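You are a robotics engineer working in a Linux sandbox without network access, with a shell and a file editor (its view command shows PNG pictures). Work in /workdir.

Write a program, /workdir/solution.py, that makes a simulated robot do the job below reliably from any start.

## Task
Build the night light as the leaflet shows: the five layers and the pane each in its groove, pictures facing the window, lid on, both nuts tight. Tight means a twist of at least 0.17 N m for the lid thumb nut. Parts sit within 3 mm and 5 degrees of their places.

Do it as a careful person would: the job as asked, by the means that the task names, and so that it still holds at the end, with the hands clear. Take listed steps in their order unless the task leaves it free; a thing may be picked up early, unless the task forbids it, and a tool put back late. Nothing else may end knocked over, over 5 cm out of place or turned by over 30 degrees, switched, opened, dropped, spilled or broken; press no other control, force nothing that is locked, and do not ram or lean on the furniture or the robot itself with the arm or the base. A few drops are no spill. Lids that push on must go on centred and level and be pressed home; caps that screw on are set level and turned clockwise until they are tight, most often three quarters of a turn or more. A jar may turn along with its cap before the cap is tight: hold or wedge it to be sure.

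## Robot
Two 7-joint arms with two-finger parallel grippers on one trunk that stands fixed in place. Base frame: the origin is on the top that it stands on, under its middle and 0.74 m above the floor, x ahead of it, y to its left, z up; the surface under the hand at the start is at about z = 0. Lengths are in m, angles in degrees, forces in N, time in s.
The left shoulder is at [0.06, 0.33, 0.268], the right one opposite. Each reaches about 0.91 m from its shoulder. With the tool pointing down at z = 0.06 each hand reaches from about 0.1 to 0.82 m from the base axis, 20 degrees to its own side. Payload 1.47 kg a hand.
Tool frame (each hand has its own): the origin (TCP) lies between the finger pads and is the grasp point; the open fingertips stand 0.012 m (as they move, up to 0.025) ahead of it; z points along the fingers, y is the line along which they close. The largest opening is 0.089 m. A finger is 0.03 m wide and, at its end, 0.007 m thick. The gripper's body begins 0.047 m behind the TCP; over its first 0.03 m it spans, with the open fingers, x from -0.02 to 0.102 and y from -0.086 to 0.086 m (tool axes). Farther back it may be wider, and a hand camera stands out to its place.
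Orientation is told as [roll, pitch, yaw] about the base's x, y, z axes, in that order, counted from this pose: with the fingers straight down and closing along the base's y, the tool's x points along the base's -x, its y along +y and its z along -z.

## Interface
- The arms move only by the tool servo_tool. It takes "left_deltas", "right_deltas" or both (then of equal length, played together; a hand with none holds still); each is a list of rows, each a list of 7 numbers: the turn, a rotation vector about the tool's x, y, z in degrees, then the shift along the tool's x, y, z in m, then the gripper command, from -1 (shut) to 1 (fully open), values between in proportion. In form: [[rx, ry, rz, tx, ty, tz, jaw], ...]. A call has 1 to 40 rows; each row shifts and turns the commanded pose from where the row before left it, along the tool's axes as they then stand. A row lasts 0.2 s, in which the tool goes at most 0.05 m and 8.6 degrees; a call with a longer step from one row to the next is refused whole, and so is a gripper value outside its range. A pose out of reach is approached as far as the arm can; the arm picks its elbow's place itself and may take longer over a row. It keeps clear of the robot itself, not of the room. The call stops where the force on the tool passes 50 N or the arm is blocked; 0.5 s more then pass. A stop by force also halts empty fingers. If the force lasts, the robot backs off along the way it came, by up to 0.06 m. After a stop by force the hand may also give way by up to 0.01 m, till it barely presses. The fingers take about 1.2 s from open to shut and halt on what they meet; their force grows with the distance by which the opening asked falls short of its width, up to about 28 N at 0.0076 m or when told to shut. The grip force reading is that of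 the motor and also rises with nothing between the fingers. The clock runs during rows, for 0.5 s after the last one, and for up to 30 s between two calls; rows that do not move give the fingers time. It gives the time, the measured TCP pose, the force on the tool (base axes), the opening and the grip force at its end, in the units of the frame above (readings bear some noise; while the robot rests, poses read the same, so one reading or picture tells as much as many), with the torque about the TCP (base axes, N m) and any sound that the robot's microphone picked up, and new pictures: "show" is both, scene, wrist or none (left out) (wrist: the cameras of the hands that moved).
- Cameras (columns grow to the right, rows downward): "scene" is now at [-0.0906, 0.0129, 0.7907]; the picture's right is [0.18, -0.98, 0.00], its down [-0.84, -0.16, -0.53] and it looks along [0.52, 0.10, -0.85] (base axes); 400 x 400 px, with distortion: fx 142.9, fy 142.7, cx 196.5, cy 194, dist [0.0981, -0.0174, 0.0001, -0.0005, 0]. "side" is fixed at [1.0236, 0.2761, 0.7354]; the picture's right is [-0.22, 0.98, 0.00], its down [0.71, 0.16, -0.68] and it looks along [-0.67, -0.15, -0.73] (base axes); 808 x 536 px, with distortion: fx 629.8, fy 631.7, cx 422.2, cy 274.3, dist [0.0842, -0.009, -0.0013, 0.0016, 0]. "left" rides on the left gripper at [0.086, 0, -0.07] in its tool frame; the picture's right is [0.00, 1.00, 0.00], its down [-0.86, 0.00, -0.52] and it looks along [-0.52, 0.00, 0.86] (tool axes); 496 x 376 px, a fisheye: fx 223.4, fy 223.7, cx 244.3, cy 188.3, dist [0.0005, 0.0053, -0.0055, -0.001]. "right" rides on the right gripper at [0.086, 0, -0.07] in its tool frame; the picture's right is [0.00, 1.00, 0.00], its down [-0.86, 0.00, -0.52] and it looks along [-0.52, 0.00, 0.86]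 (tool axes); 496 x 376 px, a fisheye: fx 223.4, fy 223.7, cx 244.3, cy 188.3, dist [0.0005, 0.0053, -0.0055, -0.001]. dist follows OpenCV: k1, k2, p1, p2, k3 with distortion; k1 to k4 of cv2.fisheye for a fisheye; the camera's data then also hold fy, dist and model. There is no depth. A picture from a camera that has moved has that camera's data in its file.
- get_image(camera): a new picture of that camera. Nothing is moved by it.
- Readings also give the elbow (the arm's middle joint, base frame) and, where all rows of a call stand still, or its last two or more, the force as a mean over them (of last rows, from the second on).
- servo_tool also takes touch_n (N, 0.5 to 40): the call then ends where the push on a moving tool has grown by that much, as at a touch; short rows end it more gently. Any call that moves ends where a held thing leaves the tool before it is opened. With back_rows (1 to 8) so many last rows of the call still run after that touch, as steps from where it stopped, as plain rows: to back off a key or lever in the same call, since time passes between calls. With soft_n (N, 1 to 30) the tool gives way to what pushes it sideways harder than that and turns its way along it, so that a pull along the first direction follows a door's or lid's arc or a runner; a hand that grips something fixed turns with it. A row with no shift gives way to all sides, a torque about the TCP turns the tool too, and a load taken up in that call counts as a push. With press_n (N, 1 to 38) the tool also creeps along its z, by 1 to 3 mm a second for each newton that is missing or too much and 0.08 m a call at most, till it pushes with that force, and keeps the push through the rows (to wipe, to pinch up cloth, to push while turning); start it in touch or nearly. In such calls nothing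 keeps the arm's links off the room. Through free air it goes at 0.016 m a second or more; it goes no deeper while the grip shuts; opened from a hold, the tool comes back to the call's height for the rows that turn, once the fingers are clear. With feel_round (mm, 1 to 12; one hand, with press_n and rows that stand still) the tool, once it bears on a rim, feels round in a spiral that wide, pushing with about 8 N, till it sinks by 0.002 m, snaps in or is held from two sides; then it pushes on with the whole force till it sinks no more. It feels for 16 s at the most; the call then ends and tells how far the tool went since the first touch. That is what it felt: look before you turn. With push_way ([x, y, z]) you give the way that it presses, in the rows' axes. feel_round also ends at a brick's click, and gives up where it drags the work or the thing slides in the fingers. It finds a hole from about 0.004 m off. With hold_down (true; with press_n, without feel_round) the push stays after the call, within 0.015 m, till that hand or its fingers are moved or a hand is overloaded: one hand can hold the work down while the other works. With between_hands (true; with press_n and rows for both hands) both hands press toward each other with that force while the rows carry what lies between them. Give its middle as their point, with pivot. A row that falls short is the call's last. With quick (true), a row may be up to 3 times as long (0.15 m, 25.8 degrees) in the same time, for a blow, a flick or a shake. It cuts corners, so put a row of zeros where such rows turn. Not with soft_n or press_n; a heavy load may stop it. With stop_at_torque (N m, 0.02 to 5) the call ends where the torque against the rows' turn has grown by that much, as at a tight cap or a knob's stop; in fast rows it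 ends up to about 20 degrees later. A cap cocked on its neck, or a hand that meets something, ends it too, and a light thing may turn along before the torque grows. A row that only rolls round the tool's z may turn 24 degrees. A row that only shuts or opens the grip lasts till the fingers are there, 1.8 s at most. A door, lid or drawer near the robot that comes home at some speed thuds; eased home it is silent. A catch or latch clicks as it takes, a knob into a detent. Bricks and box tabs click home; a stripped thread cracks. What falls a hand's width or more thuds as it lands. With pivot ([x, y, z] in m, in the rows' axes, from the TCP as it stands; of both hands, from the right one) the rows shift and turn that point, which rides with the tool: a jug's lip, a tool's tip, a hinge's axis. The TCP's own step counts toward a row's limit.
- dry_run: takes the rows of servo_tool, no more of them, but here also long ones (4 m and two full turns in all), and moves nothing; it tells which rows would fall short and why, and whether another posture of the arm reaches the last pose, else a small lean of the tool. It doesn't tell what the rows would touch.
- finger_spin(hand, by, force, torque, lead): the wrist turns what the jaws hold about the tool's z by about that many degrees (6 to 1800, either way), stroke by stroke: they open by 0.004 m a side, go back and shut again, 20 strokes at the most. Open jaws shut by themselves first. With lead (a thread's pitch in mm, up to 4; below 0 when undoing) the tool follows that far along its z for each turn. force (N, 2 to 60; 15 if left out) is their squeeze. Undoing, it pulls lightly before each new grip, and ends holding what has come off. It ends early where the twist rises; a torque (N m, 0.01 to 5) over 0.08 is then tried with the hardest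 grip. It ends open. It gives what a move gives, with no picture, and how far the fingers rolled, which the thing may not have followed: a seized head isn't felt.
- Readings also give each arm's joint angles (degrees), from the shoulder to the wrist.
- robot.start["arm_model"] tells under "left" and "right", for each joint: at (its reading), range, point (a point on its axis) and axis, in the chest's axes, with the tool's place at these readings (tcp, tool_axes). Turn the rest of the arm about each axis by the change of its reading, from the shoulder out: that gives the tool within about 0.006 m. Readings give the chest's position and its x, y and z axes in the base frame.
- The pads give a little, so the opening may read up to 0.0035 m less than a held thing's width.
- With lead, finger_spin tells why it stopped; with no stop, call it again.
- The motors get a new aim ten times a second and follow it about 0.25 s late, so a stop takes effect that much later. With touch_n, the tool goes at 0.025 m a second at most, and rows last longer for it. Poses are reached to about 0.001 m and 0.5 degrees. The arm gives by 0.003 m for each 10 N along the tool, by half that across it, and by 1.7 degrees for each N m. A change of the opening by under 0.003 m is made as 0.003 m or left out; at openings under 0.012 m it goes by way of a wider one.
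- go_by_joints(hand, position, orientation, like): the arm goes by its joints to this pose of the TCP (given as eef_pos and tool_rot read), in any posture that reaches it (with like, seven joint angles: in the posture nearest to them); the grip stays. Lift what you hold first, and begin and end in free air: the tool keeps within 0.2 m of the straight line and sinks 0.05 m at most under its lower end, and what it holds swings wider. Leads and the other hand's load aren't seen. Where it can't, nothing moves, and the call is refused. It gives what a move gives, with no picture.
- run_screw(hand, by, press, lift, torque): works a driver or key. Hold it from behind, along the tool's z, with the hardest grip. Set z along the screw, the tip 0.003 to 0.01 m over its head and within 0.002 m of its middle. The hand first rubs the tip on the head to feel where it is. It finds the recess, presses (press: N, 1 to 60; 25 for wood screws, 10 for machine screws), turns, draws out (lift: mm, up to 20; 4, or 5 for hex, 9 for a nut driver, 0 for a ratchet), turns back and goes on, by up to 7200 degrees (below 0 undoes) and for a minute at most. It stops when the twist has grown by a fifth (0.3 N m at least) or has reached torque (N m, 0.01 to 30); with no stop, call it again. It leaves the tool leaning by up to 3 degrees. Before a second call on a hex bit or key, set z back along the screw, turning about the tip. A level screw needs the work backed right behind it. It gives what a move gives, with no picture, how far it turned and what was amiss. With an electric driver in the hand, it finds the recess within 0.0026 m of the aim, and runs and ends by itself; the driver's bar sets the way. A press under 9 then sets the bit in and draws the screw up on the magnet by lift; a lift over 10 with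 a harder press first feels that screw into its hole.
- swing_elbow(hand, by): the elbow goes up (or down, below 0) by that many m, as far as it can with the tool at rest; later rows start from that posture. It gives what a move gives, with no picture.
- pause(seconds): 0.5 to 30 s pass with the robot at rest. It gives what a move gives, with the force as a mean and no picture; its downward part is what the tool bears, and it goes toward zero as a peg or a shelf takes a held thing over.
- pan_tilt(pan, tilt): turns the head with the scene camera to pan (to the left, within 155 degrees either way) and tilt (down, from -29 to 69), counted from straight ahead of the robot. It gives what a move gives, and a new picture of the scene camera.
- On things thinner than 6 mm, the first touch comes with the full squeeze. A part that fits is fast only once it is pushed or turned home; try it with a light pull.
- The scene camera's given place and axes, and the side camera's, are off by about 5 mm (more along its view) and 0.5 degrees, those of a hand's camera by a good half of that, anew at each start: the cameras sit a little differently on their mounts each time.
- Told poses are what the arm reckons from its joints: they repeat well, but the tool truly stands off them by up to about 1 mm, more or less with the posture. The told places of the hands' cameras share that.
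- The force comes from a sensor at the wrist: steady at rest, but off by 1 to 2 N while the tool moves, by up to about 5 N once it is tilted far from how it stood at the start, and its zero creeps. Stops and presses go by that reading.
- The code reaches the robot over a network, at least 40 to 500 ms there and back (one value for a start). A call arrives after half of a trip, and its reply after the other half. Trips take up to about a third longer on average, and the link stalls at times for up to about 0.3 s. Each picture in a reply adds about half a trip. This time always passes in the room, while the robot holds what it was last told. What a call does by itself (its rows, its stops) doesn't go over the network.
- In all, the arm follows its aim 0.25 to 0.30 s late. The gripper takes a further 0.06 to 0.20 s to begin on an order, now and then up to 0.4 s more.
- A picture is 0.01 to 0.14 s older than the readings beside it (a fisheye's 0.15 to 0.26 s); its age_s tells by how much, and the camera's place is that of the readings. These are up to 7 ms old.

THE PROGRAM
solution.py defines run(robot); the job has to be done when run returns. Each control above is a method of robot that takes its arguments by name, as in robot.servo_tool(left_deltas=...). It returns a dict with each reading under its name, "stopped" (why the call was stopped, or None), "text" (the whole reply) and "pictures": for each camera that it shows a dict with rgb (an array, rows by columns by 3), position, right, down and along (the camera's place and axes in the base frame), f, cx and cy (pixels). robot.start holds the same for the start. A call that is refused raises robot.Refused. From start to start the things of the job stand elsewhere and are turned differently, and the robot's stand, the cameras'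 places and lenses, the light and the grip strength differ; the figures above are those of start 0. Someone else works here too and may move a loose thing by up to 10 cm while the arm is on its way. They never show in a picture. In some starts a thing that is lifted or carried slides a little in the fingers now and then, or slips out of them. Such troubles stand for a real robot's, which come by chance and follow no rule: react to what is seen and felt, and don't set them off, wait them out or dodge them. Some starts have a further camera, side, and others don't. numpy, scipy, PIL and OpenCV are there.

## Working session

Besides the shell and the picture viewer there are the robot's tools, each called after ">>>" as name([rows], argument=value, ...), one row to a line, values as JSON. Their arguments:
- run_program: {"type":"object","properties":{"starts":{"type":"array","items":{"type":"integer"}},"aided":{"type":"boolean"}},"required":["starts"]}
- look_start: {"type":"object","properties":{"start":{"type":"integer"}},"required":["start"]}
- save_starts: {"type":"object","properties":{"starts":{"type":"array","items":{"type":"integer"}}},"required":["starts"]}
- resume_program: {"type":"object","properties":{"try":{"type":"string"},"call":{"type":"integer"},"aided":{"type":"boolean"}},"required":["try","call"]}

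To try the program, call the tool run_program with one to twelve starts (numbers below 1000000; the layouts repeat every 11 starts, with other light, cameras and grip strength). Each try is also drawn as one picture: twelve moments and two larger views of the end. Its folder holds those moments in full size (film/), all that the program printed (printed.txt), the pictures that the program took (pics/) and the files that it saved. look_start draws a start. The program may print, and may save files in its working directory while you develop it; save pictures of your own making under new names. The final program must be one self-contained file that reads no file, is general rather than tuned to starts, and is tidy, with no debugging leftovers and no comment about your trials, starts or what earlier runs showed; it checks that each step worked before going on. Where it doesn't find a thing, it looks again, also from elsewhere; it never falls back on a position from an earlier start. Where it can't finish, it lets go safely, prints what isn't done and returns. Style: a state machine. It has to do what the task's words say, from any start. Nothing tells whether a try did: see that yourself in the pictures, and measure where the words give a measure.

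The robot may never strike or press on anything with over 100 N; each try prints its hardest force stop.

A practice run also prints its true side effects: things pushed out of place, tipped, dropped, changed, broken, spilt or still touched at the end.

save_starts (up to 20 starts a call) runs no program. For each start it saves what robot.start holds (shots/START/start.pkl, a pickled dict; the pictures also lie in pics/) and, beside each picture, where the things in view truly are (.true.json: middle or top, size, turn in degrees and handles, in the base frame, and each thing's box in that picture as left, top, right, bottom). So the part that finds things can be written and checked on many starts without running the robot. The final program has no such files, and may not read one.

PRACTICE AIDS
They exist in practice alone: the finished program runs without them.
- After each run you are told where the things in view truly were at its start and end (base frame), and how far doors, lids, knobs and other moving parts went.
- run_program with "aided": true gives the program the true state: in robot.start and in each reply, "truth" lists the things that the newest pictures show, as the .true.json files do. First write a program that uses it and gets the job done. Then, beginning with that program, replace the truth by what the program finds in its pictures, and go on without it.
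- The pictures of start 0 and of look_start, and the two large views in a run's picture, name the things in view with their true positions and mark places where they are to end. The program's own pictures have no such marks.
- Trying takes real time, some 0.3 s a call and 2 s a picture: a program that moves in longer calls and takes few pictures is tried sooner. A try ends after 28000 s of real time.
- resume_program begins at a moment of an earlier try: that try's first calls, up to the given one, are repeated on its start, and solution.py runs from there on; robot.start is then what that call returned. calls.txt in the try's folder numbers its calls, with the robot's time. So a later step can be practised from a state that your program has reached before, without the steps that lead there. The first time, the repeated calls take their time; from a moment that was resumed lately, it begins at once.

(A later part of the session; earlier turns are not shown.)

```bash
cd /workdir && cat src/f_steps.py | head -c 29000
```

```text
# ---------------------------------------------------------------------------------------- steps

class State(Enum):
    FIND = auto()  # look for the part
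    RIGHT = auto()  # set up a part that has fallen over
    POSTPONE = auto()  # leave a fallen plate until the others are out of its way
    PICK = auto()
    REGRIP = auto()  # take a plate anew that sits badly in the hand
    AIM = auto()  # carry the part to its place and line it up
    PLACE = auto()
    RUN_DOWN = auto()  # spin a nut down its stud
    TIGHTEN = auto()
    RETRIEVE = auto()  # take a dropped plate out of the case
    CHECK = auto()  # look whether the part is home
    PUT_BACK = auto()
    NEXT = auto()
    FINISH = auto()  # tell what isn't done, let go and take the hand clear
    DONE = auto()


# Where a part is set, from where it is reckoned to fit, as one attempt after another misses.
OFFSETS = [(0, 0), (0.0012, 0), (-0.0012, 0), (0, 0.0012), (0, -0.0012)]


class Step:
    """Takes one part to its place. A method for each state does its work and returns the next."""
    sides = ("right", "left")  # the hands that may take it, the first choice first
    carry_height = CLEAR_HEIGHT
    afresh = State.PUT_BACK  # where it goes on when the part has missed its place again and again
    dropped = State.CHECK  # where it goes on when the part is lost over its place
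    asides = (0,)  # where the part is tried when it is put back

    def __init__(self, bench, thing, name):
        self.bench, self.thing, self.name = bench, thing, name
        self.side = self.sides[0]
        self.pose = None  # where the part was last seen
        self.fallen = None  # how it lies if it has fallen over
        self.hold = None  # the tool's pose for taking it
        self.grip = None  # its pose in the tool's frame
        self.goal = None  # the tool's pose with the part in its place
        self.misses = 0  # how often it didn't go into its place
        self.blocks = 0  # how often the fingers didn't get down to it

    @property
    def arm(self):
        return self.bench.arm

    def sightings(self, height, yaws=HALF_TURN):
        return self.bench.sightings(self.thing, height, self.pose, yaws, [self.bench.case_box()])

    def take(self, width, load):
        """Goes down to the hold and grasps the part, which the fingers centre between them."""
        arm = self.arm
        if not arm.feel_toward(self.hold, 0.005):
            self.blocks += 1
            raise Trouble("the fingers met something on their way down")
        arm.grasp(width, load)
        x, _, z = place_of(inverse(arm.pose) @ self.pose)
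        nominal = inverse(self.hold) @ upright(self.pose)
        self.grip = shift(x, 0, z) @ turn(*rotation_between(np.eye(4), nominal))

    def measure_grip(self, view, freedom, slides=((0, 0, 0),)):
        """Corrects the part's pose in the hand from this picture. It may have made one of the slides."""
        thing, guesses = self.thing, [view.tool @ self.grip @ shift(*slide) for slide in slides]
        seen, support = best_fit([view], thing.edges, thing.fine, guesses, freedom, (6, 3, 2, 1.5), doubt=8)
        if support < thing.least_support:
            raise Trouble("it doesn't sit in the hand as it should")
        self.grip = inverse(view.tool) @ seen

    def raised(self, lift):
        return shift(z=lift) @ self.goal

    def line_up(self, lift, points, tolerance):
        """Holds the part this far above its place, with these points of it right over theirs."""
        self.goal = self.goal @ shift(*OFFSETS[self.misses % len(OFFSETS)])
        self.arm.settle(self.raised(lift), apply(self.grip, points), tolerance)

    def lower(self, lift, near_enough, step):
        """Lowers the part until it is `lift` above its place or rests on something."""
        arm = self.arm
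        bottom, limit = (self.raised(height)[2, 3] for height in (lift, near_enough))
        arm.feel_toward(self.raised(lift), step)
        if arm.height > limit:
            arm.ease_down(0.006)
            arm.feel_toward(at_height(arm.pose, bottom), step)
        if arm.height > limit:
            self.misses += 1
            arm.move(at_height(arm.aim, self.carry_height), GENTLE)
            raise Trouble("it didn't go into its place")

    def put_back(self):
        """Sets the part down where it was taken from."""
        arm = self.arm
        hold = self.pose @ inverse(self.grip)
        arm.travel(at_height(hold, self.carry_height), self.carry_height, 0.02)
        for aside in self.asides:
            spot = hold @ shift(y=aside)
            arm.move(shift(z=0.03) @ spot, GENTLE)
            arm.settle(shift(z=0.022) @ spot, [place_of(self.grip)])
            arm.feel_toward(spot)
            if arm.height < spot[2, 3] + 0.009:
                break
        arm.open(arm.width + 0.02)
        return State.FIND


class PlateStep(Step):
    sides = ("left",)
    carry_height = 0.25
    afresh = State.REGRIP
    dropped = State.RETRIEVE
    asides = (0, 0.0015, -0.0015, 0.003, -0.003)
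    HOLD_HEIGHT = 0.007  # of the TCP over the top edge
    LOAD = ((-0.075, -0.003, 0.004), (0.075, 0.003, 0.11))
    IN_HAND = (0.5, 1, 0, 0.5, 0, 0.5)  # its freedom between the fingers
    FEET = [(-PLATE_LENGTH / 2, 0, -PLATE_HEIGHT), (PLATE_LENGTH / 2, 0, -PLATE_HEIGHT)]

    def __init__(self, bench, groove):
        super().__init__(bench, PLATES[groove], PLATES[groove].name)
        self.seat = shift(0, (groove - 2.5) * GROOVE_PITCH, GROOVE_TOP)
        self.middle = None  # where its middle is expected if it falls
        self.survey = []  # pictures of it as it has fallen
        self.turning_place = None  # where to lay it over while it is held by its foot

    @staticmethod
    def viewpoint(pose):
        """The tool pose that has the camera in the plate's plane."""
        return overhead(place_of(pose), 180 + wrap(yaw_of(pose), 180), pose[2, 3] + 0.085, 0.04)

    def find_front(self, sky):
        """The sky's pose with +y toward the side that shows the moon."""
        xs, zs = np.meshgrid(np.linspace(-0.06, 0.06, 80), np.linspace(-0.06, -0.01, 20))
        face = np.dstack([xs, 0 * xs, zs])
        counts = []
        for side in (1, -1):
            self.arm.travel(self.viewpoint(sky @ shift(y=side * 0.06)))
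            yellow = chroma(50)(self.arm.look().colours(apply(sky, face)))
            counts.append(np.sum(yellow > np.median(yellow) + 40))
        return sky if counts[0] >= counts[1] else sky @ turn(z=180)

    def hold_over(self, top, height=HOLD_HEIGHT):
        return down(apply(top, (0, 0, height)), yaw_of(self.viewpoint(top)))

    def find(self):
        """A plate that has fallen back into its slot may lean a little. It is then taken above the
        slot as before, so that the fingers right it."""
        bench = self.bench
        bench.use(self.side).open(0.024)
        if self.middle is not None and self.has_fallen_over():
            return State.RIGHT
        pose = self.locate_upright()
        if bench.plates_front is None:
            bench.plates_front = self.find_front(upright(pose))
        pose = turned_like(pose, bench.plates_front)
        lean = 0 if self.middle is None else (inverse(self.pose) @ pose)[1, 3]
        self.pose = pose @ shift(y=-lean) if abs(lean) < 0.009 else pose
        return State.PICK

    def locate_upright(self):
        """If this hand's camera doesn't show the plate, the other hand looks for it. That one stays
        back and high, so that its arm clears the leaflet."""
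        try:
            return self.bench.locate(self.thing, self.sightings(RACKED_TOP), self.viewpoint)
        except OutOfReach:
            self.bench.use(OTHER[self.side])
            return self.bench.locate(self.thing, self.sightings(RACKED_TOP),
                                     lambda pose: self.viewpoint(pose) @ shift(-0.08, 0, -0.04))

    def has_fallen_over(self):
        arm = self.arm
        arm.travel(self.viewpoint(self.pose))
        self.survey = [arm.look()]
        if self.thing.find(self.survey[0], self.pose, 0.01, [-2, 0, 2]) is not None:
            return False
        x, y, _ = place_of(self.middle)
        for aside in (0.08, -0.08):
            arm.travel(overhead((x, max(y + aside, LEAFLET_SIDE.high[1] + 0.04)), 180, 0.2, 0.04))
            self.survey.append(arm.look())
        self.fallen = self.thing.find_fallen(self.survey, self.middle)
        if self.fallen is None:
            return False
        return tilt_of(self.fallen) > 8 or self.fallen[2, 3] > RACKED_TOP + 0.008

    def right(self):
        """One move toward having a fallen plate in the hand. One that lies is drawn out over the
        rack's left end, where a finger can get under it."""
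        self.middle = level(apply(self.fallen, (0, 0, -PLATE_HEIGHT / 2)), wrap(heading_of(self.fallen), 180))
        if self.fallen[2, 3] > RACKED_TOP - 0.019:
            return self.take_leaning()
        end, neighbour = self.rack_end()
        top, foot = apply(inverse(end) @ self.fallen, [(0, 0, 0), (0, 0, -PLATE_HEIGHT)])
        inner, outer = sorted((top, foot), key=lambda edge: edge[1])
        x, y, _ = (top + foot) / 2
        if inner[1] > 0 or outer[1] < -RACK_LENGTH:
            raise Hopeless("it lies flat on the table")
        if neighbour > (inner[1] - 0.02 if inner[2] > 0.025 else y):
            return State.POSTPONE
        if outer[1] < -0.012:
            return self.drag(end @ shift(*outer + 0.19 * (inner - outer)), -x, -outer[1])
        if outer[1] < 0.016 or abs(outer[2] - inner[2]) > 0.005:
            overhang = max(0.025, neighbour + 0.006 + PLATE_HEIGHT)
            return self.drag(end @ shift(*inner + 0.19 * (outer - inner)), -x, overhang - outer[1])
        self.turning_place = end @ shift(y=-0.009) if outer is foot else None
        return self.scoop(at_height(self.middle, RACK_HEIGHT) @ shift(y=-PLATE_HEIGHT / 2))

    def rack_end(self):
        """The pose of the rack's left end, and the y from there of the nearest standing plate."""
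        guesses = [search(view, RACK.outline, RACK.coarse, level((*self.pose[:2, 3], RACK_HEIGHT)),
                          MOVED_BY, SMALL_TURNS) for view in self.survey]
        rack, support = best_fit(self.survey, RACK.edges, RACK.fine, guesses, RACK.freedom, (5, 3, 2, 1.5))
        if support < RACK.least_support:
            raise Trouble("the rack isn't to be seen")
        standing = [plate.find(view, at_height(rack, RACKED_TOP), MOVED_BY, [-2, 0, 2])
                    for plate in self.bench.racked if plate is not self.thing for view in self.survey]
        end = rack @ shift(y=RACK_LENGTH / 2)
        return end, max(((inverse(end) @ pose)[1, 3] for pose in standing if pose is not None), default=-1)

    def take_leaning(self):
        """Pinched to the neighbour that it leans on, it comes upright. As it stands higher than that
        one, it can then be taken alone."""
        arm = self.arm
        top = level(apply(self.fallen, (0, 0, -0.006)), heading_of(self.fallen))
        hold = self.hold_over(at_height(top, self.fallen[2, 3]), 0.01)
        arm.open(0.034)
        arm.travel(shift(z=0.04) @ hold)
        if not arm.feel_toward(hold):
            raise Trouble("the fingers met something on their way down")
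        arm.open(0.0)
        if arm.width > 1.5 * PLATE_THICKNESS:
            arm.move(shift(z=0.009) @ hold, SLOW)
            arm.open(arm.width + 0.004)
            arm.open(0.024)
            arm.move(at_height(hold, RACKED_TOP + 0.002 + fingertip(0.0)), SLOW)
        arm.grasp(PLATE_THICKNESS, self.LOAD)
        arm.move(shift(z=0.03) @ arm.aim, GENTLE)
        return State.REGRIP

    def drag(self, spot, x, y):
        """Presses on the plate at this level pose, and draws it along that pose's x and y."""
        arm = self.arm
        press = spot @ shift(z=fingertip(0.0)) @ turn(z=270) @ TOOL_DOWN
        way = shift(*spot[:3, :3] @ (x, y, 0))
        arm.open(0.0)
        arm.travel(shift(z=0.035) @ press)
        arm.feel_toward(shift(z=-0.004) @ press)
        touches_rack = abs(arm.height - fingertip(0.0) - RACK_HEIGHT) < 0.001
        if not touches_rack:
            arm.play([arm.row()] * 10 + arm.rows(arm.aim, way @ arm.aim, 0.005), press_n=4)
            arm.aim, self.middle = arm.pose, way @ self.middle
        arm.move(shift(z=0.03) @ arm.aim, GENTLE)
        return State.FIND

    def scoop(self, hinge):
        """Pinches the edge that stands out, and swings the plate up about the opposite one."""
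        def hold(degrees):
            edge = hinge @ turn(x=degrees) @ shift(y=PLATE_HEIGHT) @ turn(x=-degrees)
            return edge @ turn(x=-40) @ turn(z=180) @ TOOL_DOWN @ shift(0, 0.015, 0.009 - fingertip(0.03))

        arm = self.arm
        arm.open(0.03)
        arm.travel(shift(0, 0.018, 0.04) @ hold(0))
        if not (arm.feel_toward(shift(y=0.018) @ hold(0)) and arm.feel_toward(hold(0))):
            raise Trouble("the fingers met something on their way under it")
        arm.open(0.0)
        arm.load = self.LOAD
        for degrees in range(10, 51, 10):
            arm.move(hold(degrees), 0.005)
        arm.grasp(PLATE_THICKNESS, self.LOAD)
        arm.move(shift(z=0.03) @ arm.aim, GENTLE)
        return State.REGRIP

    def stand(self, foot, off_centre=0.0):
        """Lowers the plate, which is held so far from its middle, until it stands at this pose."""
        standing = self.hold_over(foot @ shift(off_centre, 0, PLATE_HEIGHT))
        self.arm.travel(shift(z=0.03) @ standing, self.carry_height, 0.02)
        self.arm.feel_toward(shift(z=-0.01) @ standing)

    def take_anew(self, foot):
        """Lets the standing plate settle upright between the fingers, and takes it by its middle."""
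        arm, top = self.arm, foot @ shift(z=PLATE_HEIGHT)
        hold = self.hold_over(top)
        arm.open(0.008)
        arm.move(hold, SLOW)
        arm.grasp(PLATE_THICKNESS, self.LOAD)
        self.grip = inverse(hold) @ top
        slides = [(x / 1000, 0, 0) for x in sorted(range(-24, 25, 3), key=abs)]
        self.measure_grip(arm.look(), self.IN_HAND, slides)
        arm.move(at_height(hold, self.carry_height), GENTLE)
        return State.AIM

    def regrip(self):
        """Stands the plate on the rack beside its slot and takes it anew."""
        if self.turning_place is not None:
            return self.lay_over()
        inward = math.copysign(0.011, (inverse(self.pose) @ self.bench.plates_front)[1, 3])
        foot = at_height(self.pose @ shift(y=inward), RACK_HEIGHT)
        self.middle = foot @ shift(z=PLATE_HEIGHT / 2)
        self.stand(foot)
        return self.take_anew(foot)

    def lay_over(self):
        """A plate that is held by its foot is laid on the rack with its top toward the rack's end."""
        edge = at_height(self.turning_place, RACK_HEIGHT)
        self.middle = edge @ shift(z=PLATE_HEIGHT / 2)
        self.stand(edge)
        self.turning_place, self.middle = None, edge @ shift(y=-PLATE_HEIGHT / 2)
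        self.arm.open(0.02)
        for lean in range(0, 41, 10):
            upper = edge @ turn(x=lean) @ shift(z=PLATE_HEIGHT) @ turn(x=-lean)
            self.arm.move(self.hold_over(upper, 0.013), 0.005)
        return State.FIND

    def pick(self):
        arm = self.bench.use(self.side)
        self.hold, self.middle = self.hold_over(self.pose), self.pose @ shift(z=-PLATE_HEIGHT / 2)
        arm.travel(shift(z=0.03) @ self.hold)
        arm.settle(shift(z=0.024) @ self.hold, [(-0.07, 0, 0.1), (0.07, 0, 0.1)], 0.0006)
        self.take(PLATE_THICKNESS, self.LOAD)
        arm.move(at_height(self.hold, self.carry_height), GENTLE)
        return State.AIM

    def aim(self):
        bench, arm = self.bench, self.arm
        for _ in range(4):
            self.goal = bench.case @ self.seat @ inverse(self.grip)
            arm.travel(at_height(self.goal, self.carry_height), self.carry_height, 0.02)
            if bench.sight_case(arm.look()):
                break
        self.goal = bench.case @ self.seat @ inverse(self.grip)
        arm.move(self.raised(PLATE_HEIGHT + 0.018), GENTLE)
        view = arm.look()
        if not bench.sight_case(view):
            raise Trouble("the case has moved")
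        self.measure_grip(view, self.IN_HAND, [(0, 0, z) for z in (0, -0.007, -0.014)])
        self.goal = bench.case @ self.seat @ inverse(self.grip)
        self.line_up(PLATE_HEIGHT + 0.011, self.FEET, 0.0005)
        return State.PLACE

    def place(self):
        """The fingers can't follow the plate all the way; it drops the last bit in its groove."""
        self.lower(0.012, PLATE_HEIGHT / 2, 0.005)
        self.arm.open(0.008)
        return State.CHECK

    def retrieve(self):
        """A plate that was dropped over the case may stand askew in it. It is then taken by its top
        edge, as near the middle as the case allows, and drawn out."""
        case, arm, views = self.bench.case, self.arm, []
        arm.open(0.02)
        for aside in (0.13, -0.13):
            arm.travel(overhead(apply(case, (0, aside, 0)), 180, 0.27, 0.04), 0.27)
            views.append(arm.look())
        askew = self.thing.find_askew(views, case)
        if askew is None:
            return State.CHECK
        off_centre = min(np.linspace(-0.063, 0.063, 19),
                         key=lambda x: abs(x) + 10 * max(STUD_TOP + 0.016 - apply(askew, (x, 0, 0))[2], 0))
        plate_to_tool = shift(off_centre) @ inverse(self.pose) @ self.hold
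        hold = askew @ plate_to_tool
        if not arm.reaches(hold @ shift(z=-0.035), hold, at_height(hold, 0.31)):
            raise Hopeless("it stands askew in the case, out of reach")
        arm.travel(hold @ shift(z=-0.035), 0.27)
        if not arm.feel_toward(hold):
            raise Trouble("the fingers met something on their way to it")
        arm.grasp(PLATE_THICKNESS, self.LOAD)
        arm.move(at_height(hold, 0.31), GENTLE)
        arm.move(at_height(case @ plate_to_tool, 0.31), GENTLE)
        foot = level(self.bench.free_place(), yaw_of(self.pose))
        self.stand(foot, off_centre)
        return self.take_anew(foot)

    def check(self):
        bench = self.bench
        arm = bench.use(self.side)
        arm.travel(self.viewpoint(bench.case @ self.seat), step=0.02)
        view = arm.look()
        bench.sight_case(view)
        if not self.thing.sits_at(view, bench.case @ self.seat):
            raise Missing("it isn't home in its groove")
        bench.racked.remove(self.thing)
        return State.NEXT


class LidStep(Step):
    carry_height = 0.2
    HOLD_HEIGHT = LAMP_TOP + 0.005
    LOAD = ((-0.092, -0.06, 0.02), (0.092, 0.06, 0.036))
    HOLES = [(-STUD_OFFSET, 0, 0), (STUD_OFFSET, 0, 0)]

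    def __init__(self, bench):
        super().__init__(bench, LID, "lid")

    def hold_for(self, pose):
        """A reachable tool pose at the lamp box that keeps the camera off the case, or None."""
        on_case = pose[2, 3] > CASE_HEIGHT / 2
        for half in (0, 180):
            hold = down(apply(pose, (0, 0, self.HOLD_HEIGHT)), wrap(yaw_of(pose), 180) + half)
            if (on_case or self.bench.clears_case(hold)) and self.arm.reaches(hold):
                return hold
        return None

    def viewpoint(self, pose):
        self.hold = self.hold_for(pose)
        if self.hold is None:
            return None
        return overhead(place_of(pose), yaw_of(self.hold), max(CLEAR_HEIGHT, pose[2, 3] + 0.1), 0.03)

    def find(self):
        self.bench.use(self.side).open(0.06)
        self.pose = self.bench.locate(LID, self.sightings(LID_REST), self.viewpoint)
        return State.PICK

    def pick(self):
        arm = self.arm
        arm.travel(shift(z=0.04) @ self.hold)
        seen = LID.find(arm.look(), self.pose, 0.01, np.arange(-4, 5, 2))
        if seen is None:
            raise Trouble("it isn't where it was")
        self.pose = seen
        self.hold = down(apply(seen, (0, 0, self.HOLD_HEIGHT)), yaw_of(turned_like(seen, self.hold)))
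        self.take(LAMP_WIDTH, self.LOAD)
        arm.move(aloft(self.hold, self.carry_height), GENTLE)
        return State.AIM

    def goal_now(self):
        """The tool's pose with the lid on the case and the camera at the far end."""
        seat = at_height(self.bench.case, CASE_HEIGHT)
        goals = (pose @ inverse(self.grip) for pose in (seat, seat @ turn(z=180)))
        return max(goals, key=lambda goal: goal[0, 0])

    def aim(self):
        """The lid hides the case, so it is first held back far enough for one end to show."""
        bench, arm = self.bench, self.arm
        for _ in range(4):
            arm.travel(at_height(self.goal_now(), 0.24) @ shift(-0.035), self.carry_height, 0.02)
            if bench.sight_case(arm.look()):
                break
        self.goal = self.goal_now()
        arm.move(self.raised(0.04), GENTLE)
        self.measure_grip(arm.look(), (5, 1, 5, 0.3, 0.3, 0.5))
        self.goal = self.goal_now()
        self.line_up(0.028, self.HOLES, 0.0004)
        return State.PLACE

    def place(self):
        self.lower(-0.006, 0.014, SLOW)
        self.arm.open(0.05)
        return State.CHECK

    def check(self):
        bench = self.bench
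        arm = bench.use(self.side)
        seat = at_height(bench.case, CASE_HEIGHT)
        arm.travel(overhead(place_of(seat), yaw_of(self.goal_now()), 0.21, 0.07), self.carry_height, 0.02)
        self.pose = LID.find(arm.look(), seat, MOVED_BY, SMALL_TURNS)
        if self.pose is None or abs(self.pose[2, 3] - CASE_HEIGHT) > 0.003 or distance(self.pose, seat) > 0.006:
            raise Missing("it doesn't lie flat on the case")
        bench.case, bench.lid_on = at_height(self.pose, 0.0), True
        return State.NEXT


class NutStep(Step):
    HOLD_HEIGHT, TURN_HEIGHT = 0.0135, 0.0145  # of the TCP over its top
    LOAD = ((-0.013, -0.013, 0.012), (0.013, 0.013, 0.032))
    THREAD_START, SEATED = 0.137, 0.133  # heights of its top
    STROKE_HEIGHT = 0.021  # meets a nut on its side and misses an upright one, on the board or the table
    PITCH = 1.0  # mm
    SNUG, TIGHT, AIMED_AT = 0.1, 0.17, 0.2  # twists in N m

    def __init__(self, bench, end, name):
        super().__init__(bench, NUT, name)
        self.end = end
        self.twists = []  # the highest of each go at tightening

    def viewpoint(self, pose):
        """Also chooses a reachable hold that keeps the camera off the case."""
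        for yaw in self.arm.sign * np.roll([0, 90, 45, 135, 180, -135, -90, -45], -self.blocks):
            self.hold = down(apply(pose, (0, 0, self.HOLD_HEIGHT)), yaw)
            goal = overhead(place_of(pose), yaw, CLEAR_HEIGHT)
            path = goal, aloft(self.hold, CLEAR_HEIGHT), self.hold
            if self.bench.clears_case(self.hold) and self.arm.reaches(*path):
                return goal
        return None

    def find(self):
        bench, height = self.bench, BOARD_TOP + NUT_HEIGHT
        bench.use(self.side).open(0.05)
        try:
            self.pose = bench.locate(NUT, self.sightings(height, [0]), self.viewpoint, [0])
            return State.PICK
        except OutOfReach:
            sightings = bench.sightings(TIPPED_NUT, height, self.pose, hidden=[bench.case_box()])
            self.fallen = bench.locate(TIPPED_NUT, sightings, self.viewpoint)
            return State.RIGHT

    def right(self):
        self.pose = level((*self.fallen[:2, 3], BOARD_TOP + NUT_HEIGHT))
        if tilt_of(self.fallen) > 135:
            self.turn_onto_side()
        else:
            self.tip_onto_collar()
        return State.FIND

    def first_within_reach(self, paths):
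        for path in paths:
            if all(map(self.bench.clears_case, path)) and self.arm.reaches(*path):
                return path
        raise OutOfReach(f"the {self.arm.side} hand has no room to right it")

    def tip_onto_collar(self):
        """Strokes over it along its axis with the shut fingers."""
        arm = self.arm
        height = self.STROKE_HEIGHT + fingertip(0.0)
        line = level((*self.fallen[:2, 3], height), heading_of(self.fallen @ turn(y=90)))
        above, start, end = self.first_within_reach(
            [line @ level((x, 0, z), yaw) @ TOOL_DOWN for x, z in ((-0.023, 0.02), (-0.023, 0), (0.023, 0))]
            for yaw in (90, 270, 0, 180))
        arm.open(0.0)
        arm.travel(above)
        if arm.feel_toward(start):
            arm.feel_toward(end, 0.005)
        arm.move(shift(z=0.02) @ arm.aim)

    def turn_onto_side(self):
        """Takes it with the hand leaning one way, and sets it down on the free table with the hand
        leaning the other way."""
        def path(middle, yaw, pitch):
            hold = down(middle, yaw) @ turn(y=pitch) @ shift(-0.008, 0, -0.0205)
            return shift(z=0.03) @ hold, hold

        arm = self.arm
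        middle = apply(self.fallen, (0, 0, -NUT_HEAD / 2))
        free = self.bench.free_place() + (0, 0, NUT_DIAMETER / 2)
        over, rest = self.first_within_reach([path(free, 90, 55)])
        above, hold = self.first_within_reach(path(middle, yaw, -25) for yaw in (225, 270, 180, 0, 135, 45))
        arm.travel(above)
        arm.feel_toward(hold)
        arm.grasp(NUT_DIAMETER, None)
        arm.travel(over, step=0.02)
        arm.feel_toward(rest)
        arm.open(0.05)
        arm.move(over)
        self.pose = at_height(shift(*free), self.pose[2, 3])

    def pick(self):
        """A hole that shows above the head is that of the collar: the nut is upside down."""
        arm = self.arm
        arm.travel(shift(z=0.035) @ self.hold)
        view = arm.look()
        seen = NUT.refine([self.bench.close_view, view], self.pose, ANY_PLACE, (10, 5, 2, 1.5))
        if seen is None:
            raise Trouble("it isn't where it was")
        hole, _ = best_fit([view], NUT_HOLE, green, [seen, seen @ shift(z=NUT_HEIGHT - NUT_HEAD)],
                           HEIGHT_ONLY, (2, 1.5))
        if distance(hole, seen) > 0.002:
            self.fallen = seen @ shift(z=-NUT_HEAD) @ turn(x=180)
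            return State.RIGHT
        self.pose = seen
        self.hold = down(apply(seen, (0, 0, self.HOLD_HEIGHT)), yaw_of(self.hold))
        arm.settle(shift(z=0.015) @ self.hold, [(0, 0, 0.02)])
        self.take(NUT_DIAMETER, self.LOAD)
        arm.move(shift(z=0.04) @ self.hold, GENTLE)
        arm.move(aloft(self.hold, CLEAR_HEIGHT), GENTLE)
        return State.AIM

    def stud(self, height=STUD_TOP):
        return self.bench.case @ shift(self.end * STUD_OFFSET, 0, height)

    def look_at_stud(self):
        """A picture from right above the stud, with the fingers over the lid."""
        for _ in range(4):
            yaw = yaw_of(self.bench.case) + (180 if self.end > 0 else 0)
            self.arm.travel(overhead(place_of(self.stud()), yaw, 0.185), step=0.02)
            view = self.arm.look()
            if self.bench.sight_case(view):
                return view
        raise Trouble("the case doesn't keep still")

    def aim(self):
        arm = self.arm
        view = self.look_at_stud()
        stud = STUD.find(view, self.stud(), 0.003, [0])
        if stud is None:
            raise Trouble("its stud isn't to be seen")
        seen, _ = fit([view], NUT_HOLE, green, view.tool @ self.grip, HEIGHT_ONLY, (6, 3, 1.5))
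        self.grip = inverse(view.tool) @ seen
        tool = down((*stud[:2, 3], self.THREAD_START), yaw_of(view.tool))
        self.goal = tool @ shift(*-place_of(self.grip))
        arm.travel(self.raised(0.02), step=0.02)
        self.line_up(0.013, [(0, 0, -NUT_HEIGHT)], 0.0003)
        return State.PLACE

    def place(self):
        self.lower(-0.004, 0.005, 0.002)
        self.pose = at_height(upright(self.goal @ self.grip), self.THREAD_START)
        self.arm.open(0.034)
        return State.RUN_DOWN

    def run_down(self):
        arm = self.arm
        self.hold = down(apply(self.pose, (0, 0, self.TURN_HEIGHT)), yaw_of(arm.pose))
        if distance(arm.pose, self.hold) > 0.01:
            arm.travel(shift(z=0.015) @ self.hold)
        if not arm.feel_toward(self.hold):
            raise Trouble("the fingers met something on their way down")
        if not any(arm.spin(900, self.SNUG, self.PITCH) for _ in range(3)):
            raise Trouble("it doesn't run down its thread")
        return State.TIGHTEN

    def tighten(self):
        """Turns it in small steps with the hardest grip, one step past the twist aimed at.
        The twist is the mean of three readings."""
        arm = self.arm
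        arm.move(at_height(arm.pose, self.SEATED + self.TURN_HEIGHT), SLOW)
        zero, readings, twist = arm.twist, [], 0.0
        arm.grasp(NUT_DIAMETER, None)
        for _ in range(10):
            arm.play([arm.row(0, 0, 3, 0, 0, 0)])
            if twist >= self.AIMED_AT:
                break
            readings.append(arm.twist - zero)
            twist = max(twist, sum(readings[-3:]) / 3)
        self.twists.append(twist)
        return State.CHECK

    def check(self):
```

```bash
cd /workdir && cat src/f_steps.py | tail -c +29001; cat src/g_machine.py
```

```text
        """Two pictures tell how high the nut sits."""
        arm = self.bench.use(self.side)
        arm.open(0.04)
        above = self.look_at_stud()
        seen = NUT.find(above, self.stud(self.SEATED), 0.004, [0])
        if seen is None:
            raise Missing("it isn't on its stud")
        arm.move(arm.aim @ shift(0.06), 0.02)
        self.pose, _ = fit([above, arm.look()], NUT.edges, NUT.fine, seen, ANY_PLACE, (10, 5, 2, 1.5))
        if self.twists and distance(self.pose, self.stud(self.SEATED)) > 0.0025:
            self.twists = []
            raise Trouble("it doesn't sit on the lid")
        if max(self.twists, default=0) < self.AIMED_AT and len(self.twists) < 4:
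            return State.RUN_DOWN
        if max(self.twists) < self.TIGHT:
            print(f"The {self.name} may not be tight: the twist only read {max(self.twists):.2f} N m.")
        return State.NEXT


# -------------------------------------------------------------------------------- state machine

MOST_TROUBLES, MOST_RIGHTINGS = 8, 14  # for one part


class Machine:
    def __init__(self, robot):
        self.robot = robot
        self.bench = Bench(robot)
        self.steps = [PlateStep(self.bench, groove) for groove in range(len(PLATES))]
        self.steps += [LidStep(self.bench), NutStep(self.bench, 1, "first nut"),
                       NutStep(self.bench, -1, "second nut")]
        self.troubles = self.rightings = 0

    def run(self):
        state = State.FIND
        while state is not State.DONE:
            self.rightings += state is State.RIGHT
            try:
                state = self.handler(state)()
            except (Trouble, self.robot.Refused) as trouble:
                state = self.recover(state, trouble)
            if state is State.FIND and (self.troubles > MOST_TROUBLES or self.rightings > MOST_RIGHTINGS):
                state = State.FINISH

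    def handler(self, state):
        owner = self if state in (State.POSTPONE, State.NEXT, State.FINISH) else self.steps[0]
        return getattr(owner, state.name.lower())

    def recover(self, state, trouble):
        """The state to go on from after this trouble."""
        if state is State.FINISH:
            return State.DONE
        step, arm = self.steps[0], self.bench.arm
        print(f"{step.name}, {state.name}: {trouble}")
        self.troubles += 1
        if isinstance(trouble, OutOfReach) and OTHER[step.side] in step.sides:
            step.side = OTHER[step.side]
        if isinstance(trouble, CaseLost):
            arm.mount = None
        holding = arm is not None and arm.load is not None
        if isinstance(trouble, Hopeless) or self.troubles > MOST_TROUBLES + 3 * holding:
            return State.FINISH
        if not holding:
            lost = isinstance(trouble, Missing) or state.value < State.AIM.value or state is State.PUT_BACK
            return State.FIND if lost else step.dropped
        if state in (State.RIGHT, State.REGRIP, State.RETRIEVE):
            return step.afresh
        giving_up = self.troubles > MOST_TROUBLES
        if giving_up or isinstance(trouble, (OutOfReach, CaseLost)) or state is State.PUT_BACK:
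            return State.PUT_BACK
        return State.AIM if self.troubles % 3 else step.afresh

    def postpone(self):
        """A fallen plate has to wait until the others are out of its way."""
        print(f"Other plates are in the way of the fallen {self.steps[0].name}, so they go in first.")
        self.steps.insert(len(self.bench.racked) - 1, self.steps.pop(0))
        return State.FIND

    def next(self):
        self.steps.pop(0)
        self.troubles = self.rightings = 0
        return State.FIND if self.steps else State.FINISH

    def finish(self):
        if self.steps:
            print("Not done:", ", ".join(step.name for step in self.steps))
        if self.bench.arm is not None:
            self.bench.arm.park()
        return State.DONE


def run(robot):
    Machine(robot).run()
```

```bash
cd /workdir && cat src/a_geometry.py src/c_things.py; cat dev/lg.py dev/res.py dev/res2.py dev/e24.py dev/e28.py
```

```text
"""Builds the night light: six plates into the case, the lid on, both thumb nuts tight.

The left hand places the plates, the right hand the lid and the nuts. Every thing is found in the
hand cameras' pictures by fitting its edges, and is looked at again right before it is touched.
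Lengths are in m and angles in degrees; a pose is a 4 x 4 matrix in the base frame.
"""
import copy
import itertools
import math
from dataclasses import dataclass
from enum import Enum, auto
from typing import Callable

import cv2
import numpy as np
from scipy.ndimage import gaussian_filter1d
from scipy.optimize import least_squares
from scipy.spatial.transform import Rotation

# ---------------------------------------------------------------------------------------- poses

TOOL_DOWN = np.diag([-1.0, 1.0, -1.0, 1.0])


def shift(x=0.0, y=0.0, z=0.0):
    pose = np.eye(4)
    pose[:3, 3] = x, y, z
    return pose


def turn(x=0.0, y=0.0, z=0.0):
    """The pose turned by this rotation vector."""
    pose = np.eye(4)
    pose[:3, :3] = Rotation.from_rotvec([x, y, z], degrees=True).as_matrix()
    return pose


def level(place, yaw=0.0):
    return shift(*place) @ turn(z=yaw)


def down(place, yaw=0.0):
    """The tool pose with the fingers straight down."""
    return level(place, yaw) @ TOOL_DOWN


def nudge(pose, step):
    """The pose moved along its own axes by step = (x, y, z in mm, rotation vector)."""
    return pose @ shift(*np.asarray(step[:3]) / 1000) @ turn(*step[3:])


def inverse(pose):
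    return np.linalg.inv(pose)


def apply(pose, points):
    return np.asarray(points, float) @ pose[:3, :3].T + pose[:3, 3]


def place_of(pose):
    return pose[:3, 3].copy()


def yaw_of(pose):
    """The yaw of a level thing or of a tool that points down."""
    return math.degrees(math.atan2(-pose[0, 1], pose[1, 1]))


def heading_of(pose):
    """The yaw of a thing's x axis, however it is rolled about that axis."""
    return math.degrees(math.atan2(pose[1, 0], pose[0, 0]))


def tilt_of(pose):
    """How far a thing's z axis is from straight up."""
    return math.degrees(math.acos(np.clip(pose[2, 2], -1, 1)))


def at_height(pose, z):
    return shift(z=z - pose[2, 3]) @ pose


def upright(pose):
    return level(place_of(pose), yaw_of(pose))


def turned_like(pose, other):
    """The pose, or the pose turned half round, whichever is turned more like the other."""
    return pose if pose[:3, 1] @ other[:3, 1] > 0 else pose @ turn(z=180)


def distance(a, b):
    return float(np.linalg.norm(a[:3, 3] - b[:3, 3]))


def rotation_between(a, b):
    """The rotation vector, in a's axes, that turns a into b."""
    return Rotation.from_matrix(a[:3, :3].T @ b[:3, :3]).as_rotvec(degrees=True)


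def angle(a, b):
    return float(np.linalg.norm(rotation_between(a, b)))


def wrap(degrees, period=360.0):
    return (degrees + period / 2) % period - period / 2



# --------------------------------------------------------------------------------------- things

CASE_LENGTH, CASE_WIDTH, CASE_HEIGHT = 0.176, 0.112, 0.112
GROOVE_PITCH, GROOVE_TOP = 0.015, 0.111
STUD_OFFSET, STUD_TOP = 0.0815, 0.132
PLATE_LENGTH, PLATE_THICKNESS, PLATE_HEIGHT, RACKED_TOP = 0.146, 0.003, 0.099, 0.103
TOP_BAR = 0.014  # over the opening of a layer
RACK_LENGTH, RACK_WIDTH, RACK_HEIGHT = 0.23, 0.17, 0.016
LID_THICKNESS, LID_REST = 0.008, 0.016
LAMP_LENGTH, LAMP_WIDTH, LAMP_TOP = 0.060, 0.034, 0.028
NUT_DIAMETER, NUT_COLLAR, NUT_HEAD, NUT_HEIGHT = 0.024, 0.011, 0.0085, 0.013
BOARD_TOP = 0.006
# How a plate can rest in, on or beside the rack: its lean, and the height of its foot.
PLATE_RESTS = [(0, 0.004), *((lean, 0.017) for lean in range(0, 91, 6)),
               (99, 0.017), (106, 0.029), (90, 0.0015), (81, 0.0015), (74, 0.0015)]
HALF_TURN = np.arange(-90, 90, 2.0)


@dataclass(eq=False)
class Thing:
    """What a thing looks like. Its `outline` in the `coarse` tint picks it out from the others,
    its `edges` in the `fine` tint give its exact pose."""
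    name: str
    outline: Edges
    coarse: Callable
    edges: Edges
    fine: Callable
    freedom: tuple
    least_support: float

    def refine(self, views, guess, freedom=None, reaches=(3, 2, 1.5), strictness=1.0):
        """Its pose, if it is within a few pixels of the guess, else None."""
        pose, support = fit(views, self.edges, self.fine, guess, freedom or self.freedom, reaches)
        return pose if support >= strictness * self.least_support else None

    def find(self, view, guess, radius, yaws=HALF_TURN, strictness=1.0):
        """Its pose, if it is within `radius` of the guess and about as high, else None."""
        rough = search(view, self.outline, self.coarse, guess, radius, yaws)
        return self.refine([view], rough, None, (5, 3, 2, 1.5), strictness)


@dataclass(eq=False)
class Plate(Thing):
    """The origin is in the middle of its top edge. Its `face` and `body` show it however it lies."""
    face: Edges
    body: Edges
    clear: bool

    def sits_at(self, view, seat):
        """Whether its top edge shows at this pose, as a line of its own colour."""
        pose = self.refine([view], seat, (1e3, 1e3, 10, 0, 0, 1e3), (5, 3, 2, 1.5), strictness=0.6)
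        return (pose is not None and distance(pose, seat) < 0.005
                and contrast([view], self.outline.moved(pose), self.fine, NO_SHIFT, 0.0015)[0] > 0.5)

    def match(self, views, middles, shifts, floor):
        """Yields scores and poses for it, with its middle near one of these poses, shifted by one of
        the shifts. Only what shows above the floor counts."""
        def scores(pose, shifts, gap):
            face = self.face.moved(pose)
            above = face.point[:, 2] > floor
            if not above.any():
                return np.zeros(1)
            return above.mean() * contrast(views, face[above], self.coarse, shifts, gap)

        guesses = []
        for middle in middles:
            pose = middle @ shift(z=PLATE_HEIGHT / 2)
            shares = scores(pose, shifts, 0.003)
            guesses.append((shares.max(), shift(*shifts[shares.argmax()]) @ pose))
        freedom = (1e3, 1e3, 1e3, 1e3 * (not self.clear), 1e3, 1e3)
        upper_parts = [view.past(Box(np.eye(4), (-2, -2, -2), (2, 2, floor))) for view in views]
        for _, guess in sorted(guesses, key=lambda pair: -pair[0])[:10]:
            pose, _ = fit(upper_parts, self.body, self.fine, guess, freedom, (5, 3, 2, 1.5))
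            yield scores(pose, NO_SHIFT, 0.002)[0], pose

    def find_fallen(self, views, middle):
        """Its pose in, on or beside the rack, if its middle is near this level pose, else None.
        A clear plate shows only a strip at its top, which can't tell how far it leans."""
        middles = [at_height(middle, foot + math.cos(math.radians(lean)) * PLATE_HEIGHT / 2)
                   @ turn(z=yaw) @ turn(x=side * lean)
                   for (lean, foot), side, yaw in itertools.product(PLATE_RESTS, (1, -1), range(-16, 17, 4))
                   if lean in (0, 90) or not self.clear]
        matches = [(score - distance(pose @ shift(z=-PLATE_HEIGHT / 2), middle), pose)
                   for score, pose in self.match(views, middles, shifts_over(middle, 0.02, 0.1), -1)]
        return best_over(0.3, matches)

    def find_askew(self, views, case):
        """Its pose if it stands in the case and out over the rim, else None."""
        middles = [case @ shift(z=height) @ turn(x=lean) @ turn(y=roll) for height, lean, roll
                   in itertools.product(np.arange(0.075, 0.141, 0.005), (-6, 0, 6), range(-90, 61, 5))]
        matches = self.match(views, middles, shifts_over(case, 0.03, 0.048), CASE_HEIGHT)
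        return best_over(0.45 if self.clear else 0.2, matches)


class TippedNut(Thing):
    """A nut that lies on its side."""

    def find(self, view, guess, radius, yaws=None, strictness=1.0):
        middle = spot(view, self.coarse, at_height(guess, BOARD_TOP + NUT_DIAMETER / 2), radius, NUT_DIAMETER)
        guesses = [middle @ turn(z=yaw) @ turn(x=90) @ shift(z=NUT_HEAD / 2) for yaw in range(0, 360, 30)]
        pose, support = best_fit([view], self.edges, self.fine, guesses, self.freedom, (6, 3, 1.5))
        return pose if support >= strictness * self.least_support else None


def make_case():
    """The origin is under its middle; +y is the window's side."""
    edges = rectangle((0, 0, CASE_HEIGHT), (CASE_LENGTH, CASE_WIDTH), 0.008, bright=False)
    for end in (-1, 1):
        for rib in range(-3, 4):
            centre = (end * 0.07135, rib * GROOVE_PITCH, CASE_HEIGHT)
            edges += rectangle(centre, (0.0061, 0.0074), 1, solid=False)
    return Thing("case", edges, green, edges, green, ANY_HEIGHT, 0.5)


def make_rack():
    """The origin is in the middle of its top; its slots run along x."""
    edges = rectangle((0, 0, 0), (RACK_WIDTH, RACK_LENGTH), 0.01)
    return Thing("rack", edges, chroma(35), edges, chroma(35), LEVEL_ONLY, 0.4)


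def make_plate(name, coarse, fine, size):
    """`size` is how large its coloured part looks."""
    length, thickness, depth = size
    top = rectangle((0, 0, 0), (length, thickness), 0.006)
    tips = top[np.repeat(np.flatnonzero(top.rise[:, 0]), 4)]  # these tell it from other lines
    end = rectangle((0, 0, 0), (depth, thickness), 0.008).moved(shift(length / 2, 0, -depth / 2) @ turn(y=90))
    edges = top + tips + end + end.moved(turn(z=180))
    face = rectangle((0, 0, 0), (length, depth), 0.014, margin=0.005).moved(shift(z=-depth / 2) @ turn(x=90))
    body = block(np.array(size), 0.008)
    clear = depth < PLATE_HEIGHT
    if not clear:
        face += face[face.rise[:, 2] > 0.5][1:-1].moved(shift(z=depth - TOP_BAR))
        bar = block(np.array((0.12, thickness, TOP_BAR)), 0.008)
        body += bar[bar.point[:, 2] < 0.0005 - TOP_BAR]
    return Plate(name, top, coarse, edges, fine, LEVEL_ONLY, 0.7, face, body, clear)


def make_layer(name, hue, saturation):
    return make_plate(name + " layer", likeness(hue, saturation), chroma(hue), (0.147, 0.0034, PLATE_HEIGHT))


def make_lid():
    """The origin is in the middle of its underside."""
    edges = (rectangle((0, 0, LID_THICKNESS), (CASE_LENGTH, CASE_WIDTH), 0.01, bright=False)
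             + rectangle((0, 0, LAMP_TOP), (LAMP_LENGTH, LAMP_WIDTH), 0.004, margin=0.005)
             + circle((0, 0, LAMP_TOP + 0.001), 0.01, 12, bright=False))
    return Thing("lid", edges, green, edges, green, ANY_HEIGHT, 0.6)


def make_stud():
    """The origin is in the middle of its tip."""
    edges = cylinder(-0.002, -0.012, 0.0058, 16)
    return Thing("stud", edges[:16], BRASS, edges, chroma(48), SHIFT_ONLY, 0.6)


def make_nut():
    """The origin is in the middle of its head's top."""
    head = cylinder(0, -NUT_HEAD, NUT_DIAMETER, 32)
    return Thing("nut", head[:32], BRASS, head, chroma(48), SHIFT_ONLY, 0.5)


def make_tipped_nut():
    edges = drum(0, -NUT_HEAD, NUT_DIAMETER, 24) + drum(-NUT_HEAD, -NUT_HEIGHT, NUT_COLLAR, 12)
    return TippedNut("nut", edges, BRASS, edges, chroma(48), (1e3, 8, 1e3, 0, 1e3, 0), 0.55)


BRASS = likeness(43, 0.4)
NUT_HOLE = circle((0, 0, 0), 0.0062, 16, bright=False)
CASE, RACK, LID, STUD = make_case(), make_rack(), make_lid(), make_stud()
NUT, TIPPED_NUT = make_nut(), make_tipped_nut()
PLATES = [make_layer("sky", 229, 0.2), make_layer("mountain", 275, 0.15), make_layer("forest", 180, 0.25),
          make_layer("cottage", 24, 0.42), make_layer("meadow", 109, 0.2),
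          make_plate("pane", whiteness, whiteness, (0.145, 0.0037, 0.01))]


def window_forward(view, case):
    """The case's pose with +y toward the long wall that looks least like its rim."""
    def shade(points):
        colours = view.colours(apply(case, np.reshape(points, (1, -1, 3))))[0]
        return np.median(colours / colours.sum(axis=1, keepdims=True), axis=0)

    spread = (-0.04, -0.02, 0.02, 0.04)
    rim = shade([(x, y, CASE_HEIGHT) for x in (-STUD_OFFSET, STUD_OFFSET) for y in spread])
    walls = [shade([(x, side * 0.052, z) for x in (0, *spread) for z in (0.05, 0.06, 0.07, 0.08)])
             for side in (1, -1)]
    front, back = (np.linalg.norm(wall - rim) for wall in walls)
    return case if front > back else case @ turn(z=180)
"""lg.py RUN name [from] : compact log: states, with the last truth of the named thing before each"""
import sys,re,glob
f=sorted(glob.glob('/workdir/runs/%s*/log.txt'%sys.argv[1]))[0]; name=sys.argv[2]; lo=int(sys.argv[3]) if len(sys.argv)>3 else 0; hi=int(sys.argv[4]) if len(sys.argv)>4 else 1e9
last={}; shown={}
for l in open(f):
    m=re.match(r'\s*\S+ #(\d+) (.*)',l)
    if not m: continue
    n,t=int(m.group(1)),m.group(2)
    k=re.search(r'TRUTH .*(%s|rack)[a-z ]*(\(.*)'%name,t)
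    if k: last[k.group(1)]=k.group(2)
    if not lo<=n<=hi: continue
    if t[0]!=' ' and (name in t or 'TROUBLE' in t or 'END' in t) or re.match(r'\s*(FALLEN|END|DRAGGED|NUT|short)',t):
        new=' '.join('%s%s'%(k[:4],v) for k,v in last.items() if shown.get(k)!=v); shown=dict(last)
        print('#%d'%n,re.sub(r'array|\s\s+',' ',t.strip())[:120],'|',new)
"""res.py RUN CALL extra.py : builds solution.py = src + debug + a restore() of the machine's state from RUN's log + extra"""
import re,sys,subprocess
run,call=sys.argv[1],int(sys.argv[2]); L=[]
def lines(run):
    try: return [l for l in open('/workdir/runs/%s/log.txt'%run) if re.match(r'\s*\S+ #\d+ ',l)]
    except FileNotFoundError: return []
L=[l for l in lines(run) if int(re.search(r'#(\d+)',l).group(1))<=call]
num=lambda s:[float(x) for x in s.split()]
mounts={}; side='left'; case=None; hold=None; step=0; state=None; lid=False; pose=None
for l in L:
    m=re.search(r'look \d+ (\w+)',l)
    if m: side=m.group(1)
    m=re.search(r'fit (case|lid) \[([\d, ]+)\] \[([^\]]*)\] y(\S+) r.*sup (\S+) (?:\[([^\]]*)\])?',l)
    if m:
        p=num(m.group(3))
        if m.group(6): mounts[side]=num(m.group(6))
        if float(m.group(5))>0.6 and (m.group(1)=='case' or p[2]>100): case=(p[0]/1000,p[1]/1000,float(m.group(4)))
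    if re.search(r'#\d+ \S.* NEXT',l): step+=1; hold=None
    m=re.search(r'#\d+ \S.* (PICK|FIND|AIM)$',l.strip())
    if m: state=m.group(1)
    m=re.search(r'felt True \[([^\]]*)\] y(\S+)',l)
    if m and state=='PICK' and hold is None: hold=[x/1000 for x in num(m.group(1))]+[float(m.group(2))]
    m=re.search(r'fit sky layer \[\d+\] \[[^\]]*\] y(\S+)',l)
src=f'''
def restore(robot):
    r = _Robot(robot); m = Machine(r); b = m.bench; del m.steps[:{step}]; b.lid_on = {step>6}
    for side, mount in {mounts}.items(): b.arms[side].mount = np.array(mount)
    b.case = level(({case[0]}, {case[1]}, 0), {case[2]}); b.plates_front = shift(0.66, 0.135, 0.103); s = m.steps[0]
    b.arm = b.arms[s.side]; b.arm.opening = b.arm.width
    hold = {hold}
    if hold is None: return r, m, b, s, b.arm
    s.hold = down(hold[:3], hold[3]); s.pose = s.home = turned_like(level(apply(s.hold, (0, 0, s.HOLD_HEIGHT)), hold[3]), b.plates_front)
    s.middle = s.pose @ shift(z=-PLATE_HEIGHT / 2); del b.racked[:{step}]
    if {step} > 6: s.pose = level(apply(s.hold, (0, 0, s.HOLD_HEIGHT)))
    return r, m, b, s, b.arm
'''
open('/tmp/restore.py','w').write(src); print(step,mounts,case,hold)
subprocess.run(['/workdir/mk.sh','dev/debug.py','/tmp/restore.py',*sys.argv[3:]])
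"""res2.py extra.py RUN/CALL ... : like res.py, for several moments at once (keyed by the robot's time)"""
import sys,subprocess,re
out='_RESTORE = {}\n'
for rc in sys.argv[2:]:
    run,call=rc.split('/'); subprocess.run(['python','/workdir/dev/res.py',run,call],capture_output=True)
    t=[float(l.split()[0]) for l in open('/workdir/runs/%s/log.txt'%run) if re.match(r'\s*\S+ #\d+ ',l) and int(re.search(r'#(\d+)',l).group(1))<=int(call)][-1]
    line=[l for l in open('/workdir/runs/%s/calls.txt'%run) if re.match(r'\s*%s\b'%call,l)][0]
    t=float(re.search(r'([\d.]+) s',line).group(1))
    out+=open('/tmp/restore.py').read()+'_RESTORE[%r] = restore\n'%t; print(rc,t)
out+='def restore(robot): return _RESTORE[min(_RESTORE, key=lambda t: abs(t - robot.start["time_s"]))](robot)\n'
open('/tmp/restore2.py','w').write(out)
subprocess.run(['/workdir/mk.sh','dev/debug.py','/tmp/restore2.py',sys.argv[1]])

def run(robot):
    r, m, b, s, arm = restore(robot)
    n = len(m.steps); nxt = Machine.next
    def stop_after(mm):
        st = nxt(mm); return State.DONE if s not in mm.steps else st
    Machine.next = stop_after
    m.run(); _log('END cpu %.0f' % _tm.process_time())

def run(robot):
    r, m, b, s, arm = restore(robot)
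    del b.racked[:]
    m.run(); _log('END cpu %.0f' % _tm.process_time())
```

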